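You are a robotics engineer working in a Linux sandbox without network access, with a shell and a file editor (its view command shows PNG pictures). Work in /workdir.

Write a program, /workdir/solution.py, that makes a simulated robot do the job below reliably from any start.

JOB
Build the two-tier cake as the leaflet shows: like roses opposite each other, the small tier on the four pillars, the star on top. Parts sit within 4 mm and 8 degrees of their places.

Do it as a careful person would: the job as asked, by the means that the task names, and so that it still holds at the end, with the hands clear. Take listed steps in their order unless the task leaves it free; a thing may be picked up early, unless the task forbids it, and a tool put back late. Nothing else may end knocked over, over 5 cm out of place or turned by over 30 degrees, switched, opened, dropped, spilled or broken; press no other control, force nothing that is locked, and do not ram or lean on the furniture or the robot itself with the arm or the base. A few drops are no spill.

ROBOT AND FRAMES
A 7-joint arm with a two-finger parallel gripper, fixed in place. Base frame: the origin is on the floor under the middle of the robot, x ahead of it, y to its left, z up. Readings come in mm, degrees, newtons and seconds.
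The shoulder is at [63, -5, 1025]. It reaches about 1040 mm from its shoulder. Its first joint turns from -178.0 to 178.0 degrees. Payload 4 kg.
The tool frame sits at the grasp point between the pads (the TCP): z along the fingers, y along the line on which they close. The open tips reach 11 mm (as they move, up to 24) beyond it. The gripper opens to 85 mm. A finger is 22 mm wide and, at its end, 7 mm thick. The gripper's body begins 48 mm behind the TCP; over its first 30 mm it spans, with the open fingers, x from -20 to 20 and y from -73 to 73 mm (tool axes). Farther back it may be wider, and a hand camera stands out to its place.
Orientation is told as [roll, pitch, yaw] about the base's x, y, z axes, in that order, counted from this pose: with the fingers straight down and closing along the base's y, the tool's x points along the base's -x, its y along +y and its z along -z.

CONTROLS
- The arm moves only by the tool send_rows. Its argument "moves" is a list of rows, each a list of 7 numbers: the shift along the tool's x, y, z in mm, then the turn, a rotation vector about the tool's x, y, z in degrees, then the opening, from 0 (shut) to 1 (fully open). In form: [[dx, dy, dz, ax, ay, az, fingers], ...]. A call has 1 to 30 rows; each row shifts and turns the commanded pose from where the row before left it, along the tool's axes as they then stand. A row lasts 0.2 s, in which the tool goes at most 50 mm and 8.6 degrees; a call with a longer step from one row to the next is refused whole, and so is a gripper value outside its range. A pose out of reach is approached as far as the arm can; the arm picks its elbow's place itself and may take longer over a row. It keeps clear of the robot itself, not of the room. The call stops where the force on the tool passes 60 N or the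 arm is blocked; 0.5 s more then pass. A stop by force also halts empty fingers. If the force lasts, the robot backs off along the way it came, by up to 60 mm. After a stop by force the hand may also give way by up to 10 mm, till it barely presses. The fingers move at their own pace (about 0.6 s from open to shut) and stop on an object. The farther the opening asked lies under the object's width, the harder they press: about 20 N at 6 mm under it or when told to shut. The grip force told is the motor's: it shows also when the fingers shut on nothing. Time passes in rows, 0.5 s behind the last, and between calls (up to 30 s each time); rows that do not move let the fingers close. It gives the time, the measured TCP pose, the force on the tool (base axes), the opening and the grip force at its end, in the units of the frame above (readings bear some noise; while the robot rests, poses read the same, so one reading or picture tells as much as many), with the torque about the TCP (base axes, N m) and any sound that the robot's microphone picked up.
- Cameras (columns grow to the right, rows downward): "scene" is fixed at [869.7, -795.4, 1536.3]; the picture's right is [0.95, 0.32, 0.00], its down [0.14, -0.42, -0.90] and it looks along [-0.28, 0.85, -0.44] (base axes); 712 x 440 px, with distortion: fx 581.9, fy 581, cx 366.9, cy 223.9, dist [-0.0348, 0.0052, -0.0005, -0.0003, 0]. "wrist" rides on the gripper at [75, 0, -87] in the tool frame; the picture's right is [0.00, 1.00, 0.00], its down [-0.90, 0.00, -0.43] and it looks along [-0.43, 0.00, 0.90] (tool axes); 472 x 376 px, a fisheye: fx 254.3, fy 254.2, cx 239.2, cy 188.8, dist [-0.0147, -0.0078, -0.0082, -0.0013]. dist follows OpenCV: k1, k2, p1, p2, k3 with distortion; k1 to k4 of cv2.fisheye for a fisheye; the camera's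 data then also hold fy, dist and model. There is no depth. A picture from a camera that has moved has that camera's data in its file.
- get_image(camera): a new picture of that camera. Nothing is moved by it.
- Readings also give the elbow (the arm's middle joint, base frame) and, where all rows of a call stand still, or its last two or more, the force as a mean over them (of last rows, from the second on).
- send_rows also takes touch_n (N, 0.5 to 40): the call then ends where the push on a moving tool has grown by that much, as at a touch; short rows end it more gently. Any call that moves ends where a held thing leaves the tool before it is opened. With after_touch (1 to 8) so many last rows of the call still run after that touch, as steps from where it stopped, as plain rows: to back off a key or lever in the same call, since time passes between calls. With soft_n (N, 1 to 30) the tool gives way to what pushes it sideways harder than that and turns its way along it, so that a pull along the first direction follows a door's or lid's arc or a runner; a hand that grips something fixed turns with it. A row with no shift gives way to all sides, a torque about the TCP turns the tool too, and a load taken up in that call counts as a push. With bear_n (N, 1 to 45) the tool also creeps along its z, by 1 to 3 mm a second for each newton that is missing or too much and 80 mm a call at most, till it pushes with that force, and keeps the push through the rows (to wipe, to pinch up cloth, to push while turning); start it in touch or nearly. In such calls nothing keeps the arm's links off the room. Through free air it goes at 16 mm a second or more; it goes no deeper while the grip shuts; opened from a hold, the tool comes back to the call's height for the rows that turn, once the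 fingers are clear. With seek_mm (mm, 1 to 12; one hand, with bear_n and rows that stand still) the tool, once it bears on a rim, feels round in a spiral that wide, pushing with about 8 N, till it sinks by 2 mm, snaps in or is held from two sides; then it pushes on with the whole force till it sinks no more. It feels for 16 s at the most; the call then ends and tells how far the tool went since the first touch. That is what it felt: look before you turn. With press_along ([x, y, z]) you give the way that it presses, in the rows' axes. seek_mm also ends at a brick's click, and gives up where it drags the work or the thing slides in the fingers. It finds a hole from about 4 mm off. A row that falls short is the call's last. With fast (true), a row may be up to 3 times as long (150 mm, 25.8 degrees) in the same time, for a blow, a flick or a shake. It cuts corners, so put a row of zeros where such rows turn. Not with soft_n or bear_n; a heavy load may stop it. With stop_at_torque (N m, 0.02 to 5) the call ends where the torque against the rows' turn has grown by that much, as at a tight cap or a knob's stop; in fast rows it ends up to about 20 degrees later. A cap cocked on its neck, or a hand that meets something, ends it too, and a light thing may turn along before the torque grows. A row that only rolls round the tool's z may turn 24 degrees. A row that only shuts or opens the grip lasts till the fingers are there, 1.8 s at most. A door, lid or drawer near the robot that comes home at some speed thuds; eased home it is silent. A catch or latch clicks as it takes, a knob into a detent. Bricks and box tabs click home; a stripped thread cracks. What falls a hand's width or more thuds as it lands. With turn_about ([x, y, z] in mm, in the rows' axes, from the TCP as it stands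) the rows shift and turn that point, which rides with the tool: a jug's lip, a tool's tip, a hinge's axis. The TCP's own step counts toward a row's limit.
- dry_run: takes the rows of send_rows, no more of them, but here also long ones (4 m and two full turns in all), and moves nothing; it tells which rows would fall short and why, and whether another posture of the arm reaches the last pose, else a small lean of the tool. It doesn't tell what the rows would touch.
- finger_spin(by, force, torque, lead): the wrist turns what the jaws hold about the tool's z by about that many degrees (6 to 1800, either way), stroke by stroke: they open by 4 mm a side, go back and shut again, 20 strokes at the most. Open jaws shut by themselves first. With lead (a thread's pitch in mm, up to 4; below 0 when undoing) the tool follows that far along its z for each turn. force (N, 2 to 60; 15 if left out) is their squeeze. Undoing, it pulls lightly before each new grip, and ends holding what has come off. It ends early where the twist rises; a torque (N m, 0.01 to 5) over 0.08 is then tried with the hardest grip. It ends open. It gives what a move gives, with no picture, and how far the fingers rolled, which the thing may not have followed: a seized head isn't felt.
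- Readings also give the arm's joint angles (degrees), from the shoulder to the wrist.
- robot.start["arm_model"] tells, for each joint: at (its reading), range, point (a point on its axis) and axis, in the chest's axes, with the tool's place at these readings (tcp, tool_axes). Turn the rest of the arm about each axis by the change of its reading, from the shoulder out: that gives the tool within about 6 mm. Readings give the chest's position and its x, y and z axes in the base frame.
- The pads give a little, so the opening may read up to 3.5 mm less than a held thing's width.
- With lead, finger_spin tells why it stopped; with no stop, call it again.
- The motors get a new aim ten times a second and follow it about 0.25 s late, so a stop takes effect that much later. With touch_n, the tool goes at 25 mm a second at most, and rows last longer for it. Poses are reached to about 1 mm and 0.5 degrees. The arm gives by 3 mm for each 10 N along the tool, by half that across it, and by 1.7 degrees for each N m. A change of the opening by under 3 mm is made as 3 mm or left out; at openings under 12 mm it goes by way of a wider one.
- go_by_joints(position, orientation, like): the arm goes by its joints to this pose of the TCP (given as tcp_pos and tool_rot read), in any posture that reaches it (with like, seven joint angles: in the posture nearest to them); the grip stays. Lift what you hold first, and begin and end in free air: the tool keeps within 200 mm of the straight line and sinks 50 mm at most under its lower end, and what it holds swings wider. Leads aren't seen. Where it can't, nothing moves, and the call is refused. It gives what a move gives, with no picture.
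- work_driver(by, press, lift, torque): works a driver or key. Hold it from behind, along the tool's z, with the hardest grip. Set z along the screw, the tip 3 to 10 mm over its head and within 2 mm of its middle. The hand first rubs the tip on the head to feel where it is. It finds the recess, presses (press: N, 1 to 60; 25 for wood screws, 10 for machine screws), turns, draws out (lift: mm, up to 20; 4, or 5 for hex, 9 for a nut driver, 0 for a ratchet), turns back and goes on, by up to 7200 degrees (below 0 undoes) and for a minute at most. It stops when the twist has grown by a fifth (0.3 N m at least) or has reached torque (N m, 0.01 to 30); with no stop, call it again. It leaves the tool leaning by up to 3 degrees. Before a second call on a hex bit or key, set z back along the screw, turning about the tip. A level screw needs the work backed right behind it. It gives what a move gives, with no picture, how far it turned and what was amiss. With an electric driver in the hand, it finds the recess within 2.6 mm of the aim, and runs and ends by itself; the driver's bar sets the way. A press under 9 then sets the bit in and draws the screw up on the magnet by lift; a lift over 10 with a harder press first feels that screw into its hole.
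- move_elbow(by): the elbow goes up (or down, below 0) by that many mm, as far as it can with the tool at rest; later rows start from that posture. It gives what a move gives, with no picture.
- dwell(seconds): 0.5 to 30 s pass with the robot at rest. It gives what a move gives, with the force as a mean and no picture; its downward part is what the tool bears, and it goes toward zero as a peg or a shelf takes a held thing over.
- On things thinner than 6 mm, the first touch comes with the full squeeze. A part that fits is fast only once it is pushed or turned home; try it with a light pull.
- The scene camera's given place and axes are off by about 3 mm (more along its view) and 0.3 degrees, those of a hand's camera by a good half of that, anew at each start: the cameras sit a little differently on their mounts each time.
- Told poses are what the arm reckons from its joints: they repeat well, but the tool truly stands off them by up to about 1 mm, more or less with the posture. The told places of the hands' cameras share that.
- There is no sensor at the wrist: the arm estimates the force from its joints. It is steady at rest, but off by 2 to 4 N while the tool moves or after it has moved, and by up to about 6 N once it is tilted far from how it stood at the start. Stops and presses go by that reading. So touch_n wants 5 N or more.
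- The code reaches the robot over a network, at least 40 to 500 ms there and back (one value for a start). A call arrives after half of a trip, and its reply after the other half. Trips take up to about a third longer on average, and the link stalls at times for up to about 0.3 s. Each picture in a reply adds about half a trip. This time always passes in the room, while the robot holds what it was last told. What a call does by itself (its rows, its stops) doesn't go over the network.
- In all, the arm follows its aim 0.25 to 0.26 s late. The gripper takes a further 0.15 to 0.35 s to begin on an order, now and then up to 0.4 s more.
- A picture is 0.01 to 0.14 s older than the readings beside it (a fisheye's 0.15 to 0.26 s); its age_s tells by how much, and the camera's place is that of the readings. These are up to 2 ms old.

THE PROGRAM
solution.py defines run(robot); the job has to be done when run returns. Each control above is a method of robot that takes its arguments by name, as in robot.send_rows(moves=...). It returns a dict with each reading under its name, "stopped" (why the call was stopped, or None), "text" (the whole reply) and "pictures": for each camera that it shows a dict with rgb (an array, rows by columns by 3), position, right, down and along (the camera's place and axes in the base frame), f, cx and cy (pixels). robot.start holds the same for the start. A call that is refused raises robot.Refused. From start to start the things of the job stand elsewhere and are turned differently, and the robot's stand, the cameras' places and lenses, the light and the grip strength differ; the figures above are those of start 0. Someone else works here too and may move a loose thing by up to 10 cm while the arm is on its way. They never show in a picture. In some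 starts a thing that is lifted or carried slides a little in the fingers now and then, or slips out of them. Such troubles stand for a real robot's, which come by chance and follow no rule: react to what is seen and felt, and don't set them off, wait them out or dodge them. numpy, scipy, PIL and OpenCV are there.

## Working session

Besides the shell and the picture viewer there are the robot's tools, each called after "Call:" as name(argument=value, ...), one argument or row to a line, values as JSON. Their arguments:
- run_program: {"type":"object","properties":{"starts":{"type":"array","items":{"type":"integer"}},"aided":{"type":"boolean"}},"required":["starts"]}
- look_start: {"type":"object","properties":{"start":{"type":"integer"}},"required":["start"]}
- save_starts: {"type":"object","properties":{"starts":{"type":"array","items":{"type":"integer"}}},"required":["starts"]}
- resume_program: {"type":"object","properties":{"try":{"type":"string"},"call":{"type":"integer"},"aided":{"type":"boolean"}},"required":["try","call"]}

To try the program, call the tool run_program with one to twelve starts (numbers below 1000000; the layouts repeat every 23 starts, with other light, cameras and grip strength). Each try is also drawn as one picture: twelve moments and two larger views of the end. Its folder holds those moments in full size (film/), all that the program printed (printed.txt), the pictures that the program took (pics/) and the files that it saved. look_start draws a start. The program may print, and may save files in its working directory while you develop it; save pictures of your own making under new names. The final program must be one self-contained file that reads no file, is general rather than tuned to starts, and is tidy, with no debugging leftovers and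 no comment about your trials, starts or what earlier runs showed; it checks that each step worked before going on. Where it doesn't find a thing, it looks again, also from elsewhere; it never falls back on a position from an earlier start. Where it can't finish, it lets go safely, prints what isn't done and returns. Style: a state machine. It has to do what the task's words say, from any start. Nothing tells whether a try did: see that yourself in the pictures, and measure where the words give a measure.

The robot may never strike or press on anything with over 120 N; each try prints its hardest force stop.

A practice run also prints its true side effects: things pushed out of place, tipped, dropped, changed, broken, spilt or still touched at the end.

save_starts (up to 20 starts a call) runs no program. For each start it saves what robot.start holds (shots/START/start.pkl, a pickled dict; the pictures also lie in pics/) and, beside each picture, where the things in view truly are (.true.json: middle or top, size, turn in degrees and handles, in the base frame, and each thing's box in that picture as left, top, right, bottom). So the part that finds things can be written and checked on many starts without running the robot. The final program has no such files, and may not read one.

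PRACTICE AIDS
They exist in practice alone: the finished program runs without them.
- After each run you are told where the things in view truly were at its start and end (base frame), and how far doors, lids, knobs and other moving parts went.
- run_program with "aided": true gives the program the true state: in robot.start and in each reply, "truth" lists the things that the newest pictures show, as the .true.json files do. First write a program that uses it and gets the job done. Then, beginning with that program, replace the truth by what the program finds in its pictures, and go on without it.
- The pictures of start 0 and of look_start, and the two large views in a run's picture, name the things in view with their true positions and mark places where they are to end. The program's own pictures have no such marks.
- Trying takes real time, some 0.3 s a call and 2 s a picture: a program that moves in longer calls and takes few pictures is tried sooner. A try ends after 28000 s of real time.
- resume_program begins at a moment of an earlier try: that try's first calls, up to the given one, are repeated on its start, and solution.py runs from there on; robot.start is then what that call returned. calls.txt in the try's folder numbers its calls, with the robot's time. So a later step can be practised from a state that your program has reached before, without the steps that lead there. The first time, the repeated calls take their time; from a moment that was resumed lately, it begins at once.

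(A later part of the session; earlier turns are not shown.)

```bash
cd /workdir && sed -n 278,352p src/g_plan.py && cat src/c_model.py
```

```text
            costs += self.detours(poses) + [rows[row] for row, _ in choices]
            if costs.min() < 4:
                return poses[costs.argmin()]
        return None

    def ways(self, start, goal):
        """Curves from start to goal, the most direct first."""
        joints = self.kinematics.solve(*stacked([start, goal]))[0]
        distance = length(goal.p - start.p)
        inward = -self.kinematics.outward((start.p + goal.p) / 2)
        for rise, pull, (early, late) in itertools.product(
                (0, 50, 110, 180, 270), (0, 110, -110), ((0, 1), (0.25, 0.75), (0.5, 1), (0, 0.5))):
            count = int(8 + (distance + 2 * rise) / 12 + np.abs(joints[1] - joints[0]).max() / 4)
            t = np.linspace(0, 1, count)[:, None]
            top = max(start.p[2], goal.p[2]) + rise
            handles = [p + (top - p[2]) * Z * (rise > 0) + pull * inward for p in (start.p, goal.p)]
            places = ((1 - t) ** 3 * start.p + 3 * t * (1 - t) ** 2 * handles[0]
                      + 3 * t ** 2 * (1 - t) * handles[1] + t ** 3 * goal.p)
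            share = np.clip((t - early) / (late - early), 0, 1)
            share = share ** 2 * (3 - 2 * share)
            if start.gap(goal)[1] < 25:
                whole = Rotation.from_matrix(start.R.T @ goal.R).as_rotvec()
                rotations = start.R @ Rotation.from_rotvec(share * whole).as_matrix()
            else:
                rotations = self.kinematics.tools(joints[0] + share * (joints[1] - joints[0]))[1]
            rotations[-1] = goal.R
            yield [Pose(p, R) for p, R in zip(places, rotations)]

    def route(self, start, goal, load):
        """A clear way from start (left out) to goal, or None."""
        ends = self.gaps([start, goal], self.arm.opening, load)
        for path in self.ways(start, goal):
            places, rotations = stacked(path)
            joints, strain = self.kinematics.solve(places, rotations)
            entered = np.isfinite(strain).argmax()
            if (not np.isfinite(strain[entered:]).all()
                    or np.abs(np.diff(joints[entered:], axis=0)).max(initial=0) > 70):
                continue
            if (self.gaps(path, self.arm.opening, load) > wanted_gaps(places, ends)).all():
                return path[1:]
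        return None

    def home(self, towards=None):
        """An easy pose high over the counter's front."""
        outward = self.kinematics.outward(self.arm.aim.p if towards is None else towards)
        return Pose(self.kinematics.shoulder + 430 * outward + 190 * Z,
                    axes(-Z * cos(15) + outward * sin(15), outward))

    def travel(self, goal, load=None):
        if not self.try_travel(goal, load):
            raise Trouble("no clear way to the next pose")

    def try_travel(self, goal, load=None):
        """Moves through free air to the goal, if need be by way of another posture.

        False if there is no way."""
        arm = self.arm
        path = self.route(arm.aim, goal, load)
        if path is None or not arm.reaches(path):
            self.reset_posture(load)
            path = self.route(arm.aim, goal, load)
            if path is None or not arm.reaches(path):
                return False
        if not arm.glide(path):
            raise Trouble(f"the arm did not arrive ({arm.stopped})")
        return True

    def reset_posture(self, load):
        arm, home = self.arm, self.home()
        path = self.route(arm.aim, home, load)
        if path is None or not arm.reaches(path):
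            path = self.route(arm.aim, Pose(home.p, arm.aim.R), load)
        if path is None or not (arm.glide(path) or arm.pose.p[2] > home.p[2] - 40):
            raise Trouble("no clear way up")
        arm.jump(home, self.kinematics.solve(*stacked([home]))[0][0])
# --------------------------------------------------------------------------------------
# Shapes of the hand and of the obstacles
# --------------------------------------------------------------------------------------
def finger_tip(opening):
    """How far the fingertips reach beyond the TCP."""
    return np.sqrt(57.0 ** 2 - (opening / 2 - 5.5) ** 2) - 32.0


def finger_sections(opening):
    """The links of the finger at +y: (half width along x, outline in y and z)."""
    pad, tip = opening / 2, finger_tip(opening)
    elbow = (np.interp(opening, [0, 40, 85], [63, 68, 73]),
             np.interp(opening, [0, 40, 85], [-59, -75, -90]))
    return [
        (11.0, [(pad, tip), (pad + 7, tip), (pad + 7, tip - 38), (pad, tip - 38)]),
        (8.5, [(pad + 7, tip - 7), (pad + 13.5, tip - 7), (pad + 13.5, tip - 38),
               (pad + 7, tip - 38)]),
        (15.0, [(pad + 2, tip - 38), (pad + 14, tip - 37), (pad + 32, tip - 45),
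                (pad + 33, tip - 56), (pad + 2, tip - 56)]),
        (19.5, [(pad + 2, tip - 56), (pad + 35, tip - 55), (elbow[0], elbow[1] + 4),
                (elbow[0] - 2, elbow[1] - 8), (30, -95), (8, -85)]),
    ]


def finger_solids(opening):
    """The corners of the convex pieces of both fingers and the palm, in the tool frame."""
    solids = [np.array(list(itertools.product((-12, 12), (-30, 30), (-48, -90))), float)]
    for (half, outline), side in itertools.product(finger_sections(opening), (-1, 1)):
        solids.append(np.array([(x, side * y, z) for x in (-half, half) for y, z in outline]))
    return solids


@functools.lru_cache(maxsize=64)
def hand_spheres(opening):
    """Rows of x, y, z and radius that cover the hand, its cameras and the last link."""
    spheres = []
    for (half, outline), side in itertools.product(finger_sections(opening), (-1, 1)):
        for a, b in zip(outline, outline[1:] + outline[:1]):
            count = int(np.ceil(length(np.subtract(b, a)) / (9 if half < 12 else 14)))
            spheres += [(x, side * y, z, 0) for y, z in np.linspace(a, b, count, endpoint=False)
                        for x in (-half, 0, half)]
    spheres += [(0, y, -68, 21) for y in (-20, 0, 20)]
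    spheres += [(0, 0, z, 39) for z in range(-105, -170, -16)]
    spheres += [(0, 0, z, 47) for z in range(-190, -330, -24)]
    spheres += [(x, y, z, 1) for x in (-56, -43, -30) for y in (-17, 0, 17)
                for z in (-80, -93, -106, -120)]
    spheres += [(80, y, -100, 21) for y in (-8, 8)] + [(52, 0, -118, 14)]
    spheres += [(x, y, -150, 20) for x in (45, 62) for y in (-30, -10, 10, 30)]
    return np.array(spheres, float)


class Box:
    def __init__(self, frame, xs, ys, zs):
        spans = np.array([xs, ys, zs], float)
        self.frame = Pose(frame.apply(spans.mean(1)), frame.R)
        self.half = np.abs(spans[:, 1] - spans[:, 0]) / 2

    def distance(self, points):
        beyond = np.abs(self.frame.local(points)) - self.half
        return length(np.maximum(beyond, 0)) + np.minimum(beyond.max(-1), 0)


class Cylinder:
    def __init__(self, point, axis, radius, start, end):
        self.middle = point + axis * (start + end) / 2
        self.axis, self.radius, self.half = axis, radius, abs(end - start) / 2

    def distance(self, points):
        offset = points - self.middle
        along = offset @ self.axis
        out = np.sqrt(np.maximum(dot(offset, offset) - along ** 2, 0)) - self.radius
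        up = np.abs(along) - self.half
        return np.hypot(np.maximum(out, 0), np.maximum(up, 0)) + np.minimum(np.maximum(out, up), 0)

    def edges(self, eye):
        """Points on the rims and flanks of a cylinder along z, and the way each edge runs."""
        offset = eye - self.middle
        half = np.degrees(np.arccos(min(self.radius / length(offset[:2]), 1.0)))
        for side in (-1, 1):
            flank = self.middle + self.radius * heading(bearing(offset) + side * half)
            for height in np.arange(1 - self.half, self.half, 1.5):
                yield flank + height * Z, Z
            for spoke in ring(self.radius, int(1.5 * self.radius)):
                yield self.middle + spoke + side * self.half * Z, unit(np.cross(Z, spoke))


class FlatStar:
    """Five points about the origin in the x-z plane, one of them towards -z."""

    CORNERS = np.array([radius * turn(Y, 36.0 * index) @ -Z
                        for index, radius in enumerate([STAR_RADIUS, STAR_NOTCH] * 5)])

    def distance(self, points):
        angle = np.abs(wrap(np.degrees(np.arctan2(points[..., 0], -points[..., 2])), 72.0))
        folded = length(points[..., ::2])[..., None] * heading(angle)
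        normal = unit(np.cross(STAR_NOTCH * heading(np.float64(36)) - STAR_RADIUS * X, Z))
        return np.maximum((folded - STAR_RADIUS * X) @ normal,
                          np.abs(points[..., 1]) - STAR_THICKNESS / 2)

    def edges(self, _eye):
        for corner, following in zip(self.CORNERS, np.roll(self.CORNERS, 1, axis=0)):
            for across in np.linspace(-0.4, 0.4, 9) * STAR_THICKNESS:
                yield corner + across * Y, Y
            for side, share in itertools.product((-0.5, 0.5), np.linspace(0.1, 0.9, 7)):
                yield (corner + share * (following - corner) + side * STAR_THICKNESS * Y,
                       unit(following - corner))


def clearance(solids, places, rotations, spheres):
    """For each tool pose, the least gap between the spheres and the solids."""
    points = spheres[:, :3] @ np.swapaxes(rotations, 1, 2) + places[:, None]
    reach = (length(spheres[:, :3]) + spheres[:, 3]).max()
    least = np.full(len(places), 100.0)
    for solid in solids:
        near = (solid.distance(places) < reach + least) & (least > -5)
        if near.any():
            gaps = (solid.distance(points[near]) - spheres[:, 3]).min(1)
            least[near] = np.minimum(least[near], gaps)
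    return least


# --------------------------------------------------------------------------------------
# The arm's reach
# --------------------------------------------------------------------------------------
class Kinematics:
    """The arm as ball joint, hinge and ball joint, passing in front of the mast or behind it.

    The elbow swivels up to that far from its top; the joints keep spare degrees from their ends."""

    FLANGE = np.diag([-1.0, -1.0, 1.0])

    def __init__(self, start, swivel=45.0, spare=4.0, behind=False):
        model = start["arm_model"]
        points = np.array(model["point"], float) + start["chest position"]
        self.shoulder = np.array([points[0, 0], points[0, 1], points[1, 2]])
        self.upper, self.fore = length(points[3] - points[1]), length(points[5] - points[3])
        self.hand = length(np.add(model["tcp"], start["chest position"]) - points[5])
        self.limit = np.array(model["range"], float)[:, 1] - [0, 0, 0, 0, 6, 0, 3]
        self.swivels = np.arange(-swivel, swivel + 1, 15.0 if spare else 6.0)
        self.spare, self.behind = spare, behind

    def postures(self, places, rotations):
        """For each pose and swivel: the joint angles, and the room left at each of the limits."""
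        wrist = (places - self.hand * rotations[:, :, 2])[:, None]
        span = length(wrist - self.shoulder)[..., None]
        along = (wrist - self.shoulder) / span
        up = unit(Z - along * along[..., 2:])
        near = np.clip((self.upper ** 2 + span ** 2 - self.fore ** 2) / (2 * self.upper * span),
                       -1, 1)
        swivel = self.swivels[None, :, None]
        upper = near * along + np.sqrt(1 - near ** 2) * (
            cos(swivel) * up + sin(swivel) * np.cross(along, up))
        elbow = self.shoulder + self.upper * upper
        fore = unit(wrist - elbow)
        hinge = unit(np.cross(upper, fore))
        frame = np.stack([np.cross(hinge, fore), hinge, fore], -1)
        m = np.swapaxes(frame, -1, -2) @ (rotations @ self.FLANGE)[:, None]

        forward = np.where(self.behind | (dot(np.cross(Z, upper), hinge) > -1e-9), 1, -1)
        q1 = bearing(upper * forward[..., None])
        side = heading(q1 + 90)
        joints = np.stack([
            q1, angle_between(upper, Z) * forward,
            -np.degrees(np.arctan2(dot(np.cross(side, hinge), upper), dot(side, hinge))),
            angle_between(upper, fore), -bearing(m[..., :2, 2]),
            np.degrees(np.arccos(np.clip(m[..., 2, 2], -1, 1))),
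            -np.degrees(np.arctan2(m[..., 2, 1], -m[..., 2, 0]))], -1)

        chain = np.array(np.broadcast_arrays(
            self.shoulder, elbow, wrist, wrist + 0.6 * (places[:, None] - wrist)))[..., :2]
        winding = wrap(np.diff(bearing(chain - MAST), axis=0)).sum(0)
        from_mast = to_segment(MAST, chain[:-1], chain[1:]).min(0) - MAST_RADIUS - LINK_RADIUS
        from_base = to_segment(self.shoulder[:2], chain[2], chain[3]) - 2 * LINK_RADIUS
        from_mast = np.where((winding < -60) == self.behind, from_mast, -150 - from_mast)
        if self.behind:
            joints[..., 0] %= 360
        room = np.stack([joints[..., 3] - 10, joints[..., 5] - 8, from_mast / 3, from_base / 3], -1)
        return joints, np.concatenate([self.limit - np.abs(joints), room], -1) - self.spare

    def solve(self, places, rotations):
        """Joint angles for each pose, and their strain: about 0 at ease, inf out of reach."""
        joints, room = self.postures(places, rotations)
        strain = np.exp(-np.maximum(room, 0) / 8).sum(-1) + (self.swivels / 45) ** 2
        strain[room.min(-1) < 0] = np.inf
        best, rows = strain.argmin(1), np.arange(len(places))
        return joints[rows, best], strain[rows, best]

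    def strain(self, poses):
        return self.solve(*stacked(poses))[1]

    def margins(self, places, rotations):
        """For each pose, the room left at the nearest limit; below 0 it is out of reach."""
        return self.postures(places, rotations)[1].min(-1).max(-1)

    def tools(self, joints):
        """The tool's places and rotations at these joint angles."""
        places, rotations = self.shoulder, np.eye(3)
        for axis, angles, link in zip((Z, Y, -Z, Y, -Z, Y, -Z), np.transpose(joints),
                                      (0, self.upper, 0, self.fore, 0, self.hand, 0)):
            rotations = rotations @ turn(axis, angles)
            places = places + link * rotations[..., 2]
        return places, rotations @ self.FLANGE

    def outward(self, point):
        return unit((point - self.shoulder) * [1, 1, 0])
```

```bash
cd /workdir && sed -n 1,400p src/h_job.py
```

```text
# --------------------------------------------------------------------------------------
# The job
# --------------------------------------------------------------------------------------
State = enum.Enum("State", "SURVEY CHOOSE FIND PICK PUSH LAY INSERT CHECK REACH_TIER LIFT_TIER "
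                           "SET_TIER CHECK_TIER NUDGE_TIER RECOVER FINISH DONE")
Step = namedtuple("Step", "name kind colour hole")
Part = namedtuple("Part", "kind colour pose")

# The leaflet's steps. Holes count as in CAKE_HOLES; the star's plane holds the yellow roses.
STEPS = [Step("back pink rose", ROSE, "pink", 1), Step("left yellow rose", ROSE, "yellow", 2),
         Step("right yellow rose", ROSE, "yellow", 0), Step("front pink rose", ROSE, "pink", 3),
         Step("back left pillar", PILLAR, None, 5), Step("back right pillar", PILLAR, None, 4),
         Step("front left pillar", PILLAR, None, 6), Step("front right pillar", PILLAR, None, 7),
         Step("small tier", TIER, None, None), Step("star", STAR, None, None)]
# Views of the large tier: distance, the hand's tilt, the way it tilts, and its twist.
CAKE_VIEWS = [(220, 15, 0, 0), (240, 15, 0, 80), (240, 15, 0, -80), (230, 42, 0, 0),
              (250, 35, -60, -50), (250, 35, 60, 50)]
GUIDED = {ROSE: 20.0, PILLAR: 48.0, STAR: 28.0}      # how deep a tip goes while it is held
ENTERED = 10.0                                       # from this depth on it is surely in its hole
HOLE_SIZE = {ROSE: ROSE_HOLE, PILLAR: PILLAR_HOLE, STAR: STAR_HOLE}
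CLEAR_OUTLINE, FAINT_OUTLINE = 0.3, 0.22
AWKWARD = 9.0                                        # a grip that costs more is a last resort
MOST_TROUBLES, MOST_LAYINGS, MOST_NUDGES = 10, 7, 6  # for one step
MOST_ATTEMPTS = 3                                    # to insert a rose with one hold


class Job:
    def __init__(self, robot):
        self.arm = Arm(robot)
        self.planner = Planner(self.arm)
        self.things = self.planner.things
        self.cake = self.bench = self.tier = None
        self.parts = {}                     # the loose parts by name
        self.names = (f"part {number}" for number in itertools.count())
        self.done = []
        self.hops = []                      # the postures passed on the way round the mast
        self.step = self.target = self.load = self.places = self.lost_at = None
        self.stroke = self.carry = None
        self.troubles = self.attempts = self.layings = self.nudges = 0

    def run(self):
        state = State.SURVEY
        while state is not State.DONE:
            try:
                state = getattr(self, state.name.lower())()
            except (Trouble, ValueError, self.arm.robot.Refused) as trouble:
                print(f"{self.step.name if self.step else 'survey'}: {trouble}")
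                self.troubles += 1
                state = State.FINISH if self.troubles > MOST_TROUBLES + 2 else State.RECOVER

    # ---- looking ------------------------------------------------------------------------
    def look_from(self, eye, target):
        """A view of the target from about there, as a list that is empty if there is none."""
        pose = self.planner.viewpoint(eye, target, self.load)
        if pose is None or not self.planner.try_travel(pose, self.load):
            return []
        return [self.arm.look()]

    def look_round(self, target, height, radius, count=3):
        """Views of the target from a circle above it; from new sides after each trouble."""
        first = bearing(self.arm.kinematics.outward(target)) + 60 + 50 * self.troubles
        eyes = target + height * Z + radius * heading(first + np.arange(count) * 360 / count)
        return [view for eye in eyes for view in self.look_from(eye, target)]

    def look_over(self, spots):
        """Views from high above these spots of the bench."""
        return [view for spot in self.bench.apply(flat(spots))
                for view in self.look_from(spot + 300 * Z, spot)]

    # ---- what is where ------------------------------------------------------------------
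    def on_counter(self, point, slack=0.0):
        x, y, z = self.bench.local(point)
        return (COUNTER_END < x < 440 and COUNTER_FRONT - slack < y < 330
                and abs(z - 62) < 60 + slack)

    def beside_cake(self, point):
        return self.on_counter(point) and self.cake.local(point)[0] < -BOARD_RADIUS - 20

    def at_rest(self, head, slack):
        """Whether a rose with its head about there would lie on something."""
        gap = min(solid.distance(head) for name in ("counter", "rack", "cake", "fountain kit")
                  for solid in self.things[name])
        return self.on_counter(head, slack) and abs(gap - ROSE_RADIUS) < 8 + slack

    def rose_shows(self, name, view):
        """Whether the rose's colour fills its head's place, as far as nothing hides that."""
        _, colour, pose = self.parts[name]
        points = facing(view, pose.p).apply(np.concatenate([ring(3, 16), ring(7, 16)]))
        points = points[view.sees(points) & self.planner.in_sight(view.eye, points, name)]
        return len(points) < 12 or np.percentile(view.sample(tint(view, colour), points), 35) > 3

    def hole(self, step):
        """The mouth of the hole that the step's part goes into."""
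        if step.kind is STAR:
            return self.tier.p + TIER_HEIGHT * Z
        return self.cake.apply(CAKE_HOLES[step.hole])

    def seat(self, step):
        """The pose in which the step's part is to end."""
        if step.kind is TIER:
            return self.cake.shifted((PILLAR_BASE - PILLAR_CAP) * Z)
        return upright(step.kind, self.hole(step) - SEATED[step.kind] * Z, self.cake.R[:, 0])

    def note(self, part):
        """Enters a loose part, in place of an earlier entry for it."""
        for name, known in list(self.parts.items()):
            if known.kind is part.kind and length(known.pose.p - part.pose.p) < 20:
                self.forget(name)
        name = next(self.names)
        self.parts[name], self.things[name] = part, part.kind.solids(part.pose)
        return name

    def forget(self, name):
        self.parts.pop(name, None)
        self.things.pop(name, None)

    def note_cake(self, cake):
        self.cake, self.things["cake"] = cake, cake_solids(cake)
        for step in self.done:
            if step.hole is not None:
                self.things[step.name] = step.kind.solids(self.seat(step))

    def note_tier(self, tier):
        self.tier, self.things["small tier"] = tier, TIER.solids(tier)

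    def note_roses(self, views):
        """Enters the loose roses that the views show, and returns their names."""
        for name, (kind, _, pose) in list(self.parts.items()):
            steep = [view for view in views if angle_between(view.eye - pose.p, Z) < 40
                     and view.sees(pose.p + ring(ROSE_RADIUS, 8)).all()]
            if kind is ROSE and len(steep) > 1 \
                    and not any(self.rose_shows(name, view) for view in steep):
                self.forget(name)
        seated = [self.seat(step).p for step in self.done if step.kind is ROSE]
        names, floors = [], self.bench.p[2] + np.array([0.0, RACK_HEIGHT, CAKE_HEIGHT])
        for colour in ("pink", "yellow"):
            for head in find_heads(views, colour, self.at_rest):
                if any(length(head - place) < 12 for place in seated):
                    continue
                pose = lying_rose(views, colour, head, floors)
                for standing in in_sockets(ROSE, self.bench):
                    if length(head - standing.p) < 7:
                        pose = standing.shifted((head - standing.p) * [1, 1, 0])
                if pose is not None:
                    names.append(self.note(Part(ROSE, colour, pose)))
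        return names

    def candidates(self):
        """The known parts that fit the step: the one that was handled last, then the nearest."""
        names = [name for name, part in self.parts.items()
                 if (part.kind, part.colour) == (self.step.kind, self.step.colour)]
        return sorted(names, key=lambda name: (name != self.target,
                                               length(self.parts[name].pose.p - self.cake.p)))

    # ---- survey -------------------------------------------------------------------------
    def survey(self):
        """Finds the large tier, calibrates the camera on it and maps the bench."""
        self.things.clear()
        self.parts.clear()
        self.things["mast"] = [Cylinder(np.r_[MAST, 0], Z, MAST_RADIUS, 0, 2000)]
        self.things["counter"] = [Cylinder(np.zeros(3), Z, 3000, 0, COUNTER_HEIGHT + 160)]
        views, cake = self.survey_cake()
        counter = cake.p[2] - CAKE_HEIGHT
        bench = find_rack(views, counter, cake)
        for angle in (-35, -55, 35, 55):
            if bench is None:
                spot = cake.turned(Z, angle, self.arm.kinematics.shoulder).p
                views += self.look_from(spot + 280 * Z, spot)
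                bench = find_rack(views, counter, cake)
        if bench is None:
            raise Trouble("the rack is not in sight")
        self.bench = bench
        self.note_cake(nearest_quarter(cake, bench.yaw))
        leaflet = find_leaflet(views, bench, cake)
        if leaflet is None:
            raise Trouble("the leaflet is not in sight")
        self.things.update(fixtures(bench), leaflet=leaflet_solids(leaflet))

        near = [view for x, y in ((-90, -70), (100, -70), (100, 130), (-90, 130))
                for view in self.look_from(bench.apply([x, y, 310]), bench.apply([x, 0.8 * y, 0]))]
        self.bench = bench = refine_rack(views + near, bench) or bench
        self.things.update(fixtures(bench))
        for kind in (PILLAR, STAR):
            for pose in in_sockets(kind, bench):
                self.note(Part(kind, None, pose))
        self.note_roses(near)
        self.locate_tier(views)
        self.troubles = 0
        return State.CHOOSE

    def survey_cake(self):
        """Views of the large tier from many sides, and its pose."""
        arm, planner, views = self.arm, self.planner, []
        home = planner.home().turned(Z, 15.0 * self.troubles, arm.kinematics.shoulder)
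        for angle in (0, 35, -35, 70, -70, 105, -105):
            if planner.try_travel(home.turned(Z, angle, arm.kinematics.shoulder)):
                views.append(arm.look())
                cake = find_cake(views[-1], COUNTER_HEIGHT + CAKE_HEIGHT)
                if cake is not None:
                    break
        else:
            raise Trouble("the large tier is not in sight")
        outward = arm.kinematics.outward(cake.p)
        for distance, tilt, swing, twist in CAKE_VIEWS:
            way = turn(Z, swing + 10 * self.troubles) @ outward
            rotation = axes(-Z * cos(tilt) + way * sin(tilt), way) @ turn(Z, twist)
            sight = unit(rotation @ arm.camera.R @ [0, -0.2, 1])
            pose = Pose(cake.p - distance * sight - rotation @ arm.camera.p, rotation)
            possible = np.isfinite(planner.costs([[pose]], arm.opening, 5, 6)[0])
            if possible and planner.try_travel(pose):
                views.append(arm.look())
        cake, misfit = calibrate(views, cake)
        if misfit > 1.5:
            raise Trouble("the pictures of the large tier disagree")
        return views, cake

    def locate_tier(self, views):
        """Enters the small tier on its stand, from these views or else from new ones."""
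        base, left = self.bench.p[2] + STAND_HEIGHT, self.bench.local(self.cake.p)[0] - 230
        tier = find_tier(views, base, self.bench.yaw, self.beside_cake)
        for spot in itertools.product((left, left - 90), (0, 110)):
            if tier is None:
                views = views + self.look_over([spot])
                tier = find_tier(views, base, self.bench.yaw, self.beside_cake)
        if tier is None:
            raise Trouble("the small tier is not in sight")
        self.note_tier(tier)
        self.things["stand"] = [Cylinder(tier.p, Z, STAND_RADIUS + 4, -STAND_HEIGHT, 0)]

    def choose(self):
        """Takes up the leaflet's next step."""
        step = next((step for step in STEPS if step not in self.done), None)
        if step != self.step:
            self.step, self.troubles, self.layings = step, 0, 0
        if step is None or self.troubles > MOST_TROUBLES or self.layings > MOST_LAYINGS:
            return State.FINISH
        return State.REACH_TIER if step.kind is TIER else State.FIND

    # ---- roses, pillars and star --------------------------------------------------------
    def find(self):
        """Settles on a part for the present step and, if it lies loose, measures its pose."""
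        self.arm.grip(FULL_OPENING)
        if self.lost_at is not None:
            place, self.lost_at = np.r_[self.lost_at[:2], self.bench.p[2]], None
            self.note_roses(self.look_round(place, 300, 90, 4))
        if not self.candidates():
            shift = 35 * (self.troubles % 3)
            self.note_roses(self.look_over(np.array(SEARCH_SPOTS) - shift * (self.troubles > 0)))
        if not self.candidates():
            raise Trouble("no such part is in sight")
        self.target = self.candidates()[0]
        if self.step.kind is ROSE:
            place = self.parts[self.target].pose.p
            views = self.look_round(place, 230, 80)
            self.forget(self.target)
            seen = [name for name in self.note_roses(views) if name in self.candidates()]
            if not seen:
                self.lost_at = place
                raise Trouble("the part is not where it was")
            self.target = min(seen, key=lambda name: length(self.parts[name].pose.p - place))
            if length(self.parts[self.target].pose.p - place) > 40:
                raise Trouble("the part is not where it was")
        return State.PICK

    def plan_pick(self):
        """The cost, tool pose and load with which to take the target, or None: to insert it, or
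        else to lay it down at one of self.places."""
        planner, name = self.planner, self.target
        kind, _, pose = self.parts[name]
        plan, self.places = planner.plan_pick(name, pose, TO_INSERT[kind],
                                              lambda load: self.insert_options(load)[1].min()), None
        if kind in TO_LAY and (plan is None or plan[0] > 3.5 + 1.5 * self.layings):
            places = planner.resting_places(name, kind, self.bench)
            other = planner.plan_pick(name, pose, TO_LAY[kind], lambda load: planner.lay_options(
                name, load, places[:12] + places[12::8])[1].min())
            if other is not None and (plan is None or other[0] < plan[0]):
                plan, self.places = other, places
        return plan

    def pick(self):
        """Makes sure that the part is still there, takes it and lifts it."""
        arm, part, plan = self.arm, self.parts[self.target], self.plan_pick()
        if (plan is None or plan[0] > AWKWARD) and self.plan_push():
            return State.PUSH
        if plan is None:
            self.target = self.candidates()[-1]
            raise Trouble("the part can not be reached")
        note('cost', round(plan[0], 1))
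        _, grasp, load = plan
        arm.grip(load.opening)
        self.planner.travel(grasp.shifted(-APPROACH * grasp.axis))
        if not self.shows(part, arm.look()):
            raise Trouble("the part has moved")
        if not arm.feel(line(arm.aim, grasp, 5.0), 8):
            raise Trouble("the fingers met something")
        for asked in (max(load.width - 7, 0), 0):
            arm.grip(asked)
            if not max(asked + 1.5, 0.58 * load.width) < arm.opening < 1.42 * load.width:
                raise Trouble(f"the fingers shut to {arm.opening} mm")
        self.load, self.attempts = load.squared(), 0
        self.forget(self.target)
        arm.straight(arm.aim.shifted(lift(grasp, load)), step=8.0)
        self.check_load()
        return State.INSERT if self.places is None else State.LAY

    def plan_push(self):
        """Whether the target is a rose on the counter that can be pushed to where there is room."""
        kind, _, pose = self.parts[self.target]
        self.stroke = None
        if kind is ROSE and pose.p[2] < self.bench.p[2] + RACK_HEIGHT and self.layings < 4:
            self.stroke = self.planner.plan_push(self.target, pose)
        return self.stroke is not None

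    def push(self):
        """Pushes the target along the counter with the shut fingers."""
        arm, part, (behind, stroke) = self.arm, self.parts[self.target], self.stroke
        arm.grip(0)
        self.planner.travel(behind.shifted(-APPROACH * behind.axis))
        if not self.shows(part, arm.look()):
            raise Trouble("the part has moved")
        if not arm.feel(line(arm.aim, behind, 5.0), 8):
            raise Trouble("the fingers met something")
        free = clearance(self.things[self.target], *stacked([behind]), hand_spheres(0))[0]
        arm.feel(line(behind, behind.shifted(stroke), 4.0), 8)
        pushed = part.pose.shifted(max(length(arm.aim.p - behind.p) - free, 0) * unit(stroke))
        arm.straight(arm.aim.shifted(-5 * unit(stroke)))
        self.draw_back()
        self.forget(self.target)
        self.target, self.layings = self.note(part._replace(pose=pushed)), self.layings + 1
        return State.CHOOSE

    def shows(self, part, view):
        """Whether the view bears out the part's pose. A missing pillar or star is forgotten."""
        if part.kind is ROSE:
            return self.rose_shows(self.target, view)
        socket = part.pose.apply((part.kind.tip - SOCKET_DEPTH) * Z)
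        _, score = fit_outline([view], part.kind.shape, part.pose, (2, 2, 0.5, 1.5, 1.5, 3),
                               floor=socket[2])
        note('there', round(score, 2), dark_spot(view, socket, HOLE_SIZE[part.kind]))
        if score < CLEAR_OUTLINE and dark_spot(view, socket, HOLE_SIZE[part.kind]) is not None:
            self.lost_at = part.pose.p
            self.forget(self.target)
        return self.target in self.parts

    def check_load(self):
        if self.arm.opening < self.load.width / 2:
            raise Trouble("the part has left the fingers")

    def let_go(self):
        self.arm.grip(self.load.opening)
        self.load = None

    def draw_back(self):
        self.arm.straight(self.arm.aim.shifted(-APPROACH * self.arm.aim.axis), step=10.0)

    def lay(self):
        """Puts the part down where it can be taken up better."""
        arm, load = self.arm, self.load
        tools, costs = self.planner.lay_options(self.target, load, self.places)
        if np.isinf(costs.min()):
            raise Trouble("there is no place to put the part down")
        tool = tools[costs.argmin()]
        self.planner.travel(tool.shifted(0.7 * lift(tool, load)), load)
        self.check_load()
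        arm.feel(line(arm.aim, tool, 5.0), 6)
        self.let_go()
        self.draw_back()
        self.target = self.note(Part(load.kind, self.step.colour, tool.times(load.hold)))
        self.layings += 1
        return State.CHOOSE

    def insert_options(self, load):
        return self.planner.insert_options(load, self.hole(self.step), GUIDED[load.kind],
                                           self.cake.R[:, 0])

    def held_part(self, view, hole):
        """The pose of the part in the hand, over that hole."""
        kind, guess = self.load.kind, view.tool.times(self.load.hold)
        icing = (hole, TIER_RADIUS - 8) if kind is STAR else (self.cake.p, CAKE_RADIUS - 8)
        part = held_rose(view, guess) if kind is ROSE \
            else swung_to(guess, kind, view.eye, held_tip(view, kind, guess, hole, icing))
        if part is None:
            raise Trouble("the part's tip does not show")
        return part

    def insert_tool(self, hole):
        """The tool pose for the hole, best with icing behind the tip; another at each attempt."""
        tools, costs = self.insert_options(self.load)
        if np.isinf(costs.min()):
            raise Trouble("the hole can not be reached with this hold")
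        sights = unit([(hole - tool.apply(self.arm.camera.p)) * [1, 1, 0] for tool in tools])
        outward = np.maximum(sights @ unit(hole - self.cake.p), 0) * (self.load.kind is PILLAR)
        detours = np.abs(self.planner.detours(tools) - 0.3 * (self.attempts % 3))
        best = (costs + 0.5 * outward + detours / (1 if self.attempts else 3)).argmin()
        return tools[best], sights[best]

    def insert(self):
        """Guides the tip into its hole along the line of sight, lowers the part and lets go."""
        arm, kind, hole = self.arm, self.step.kind, self.hole(self.step)
        try:
```

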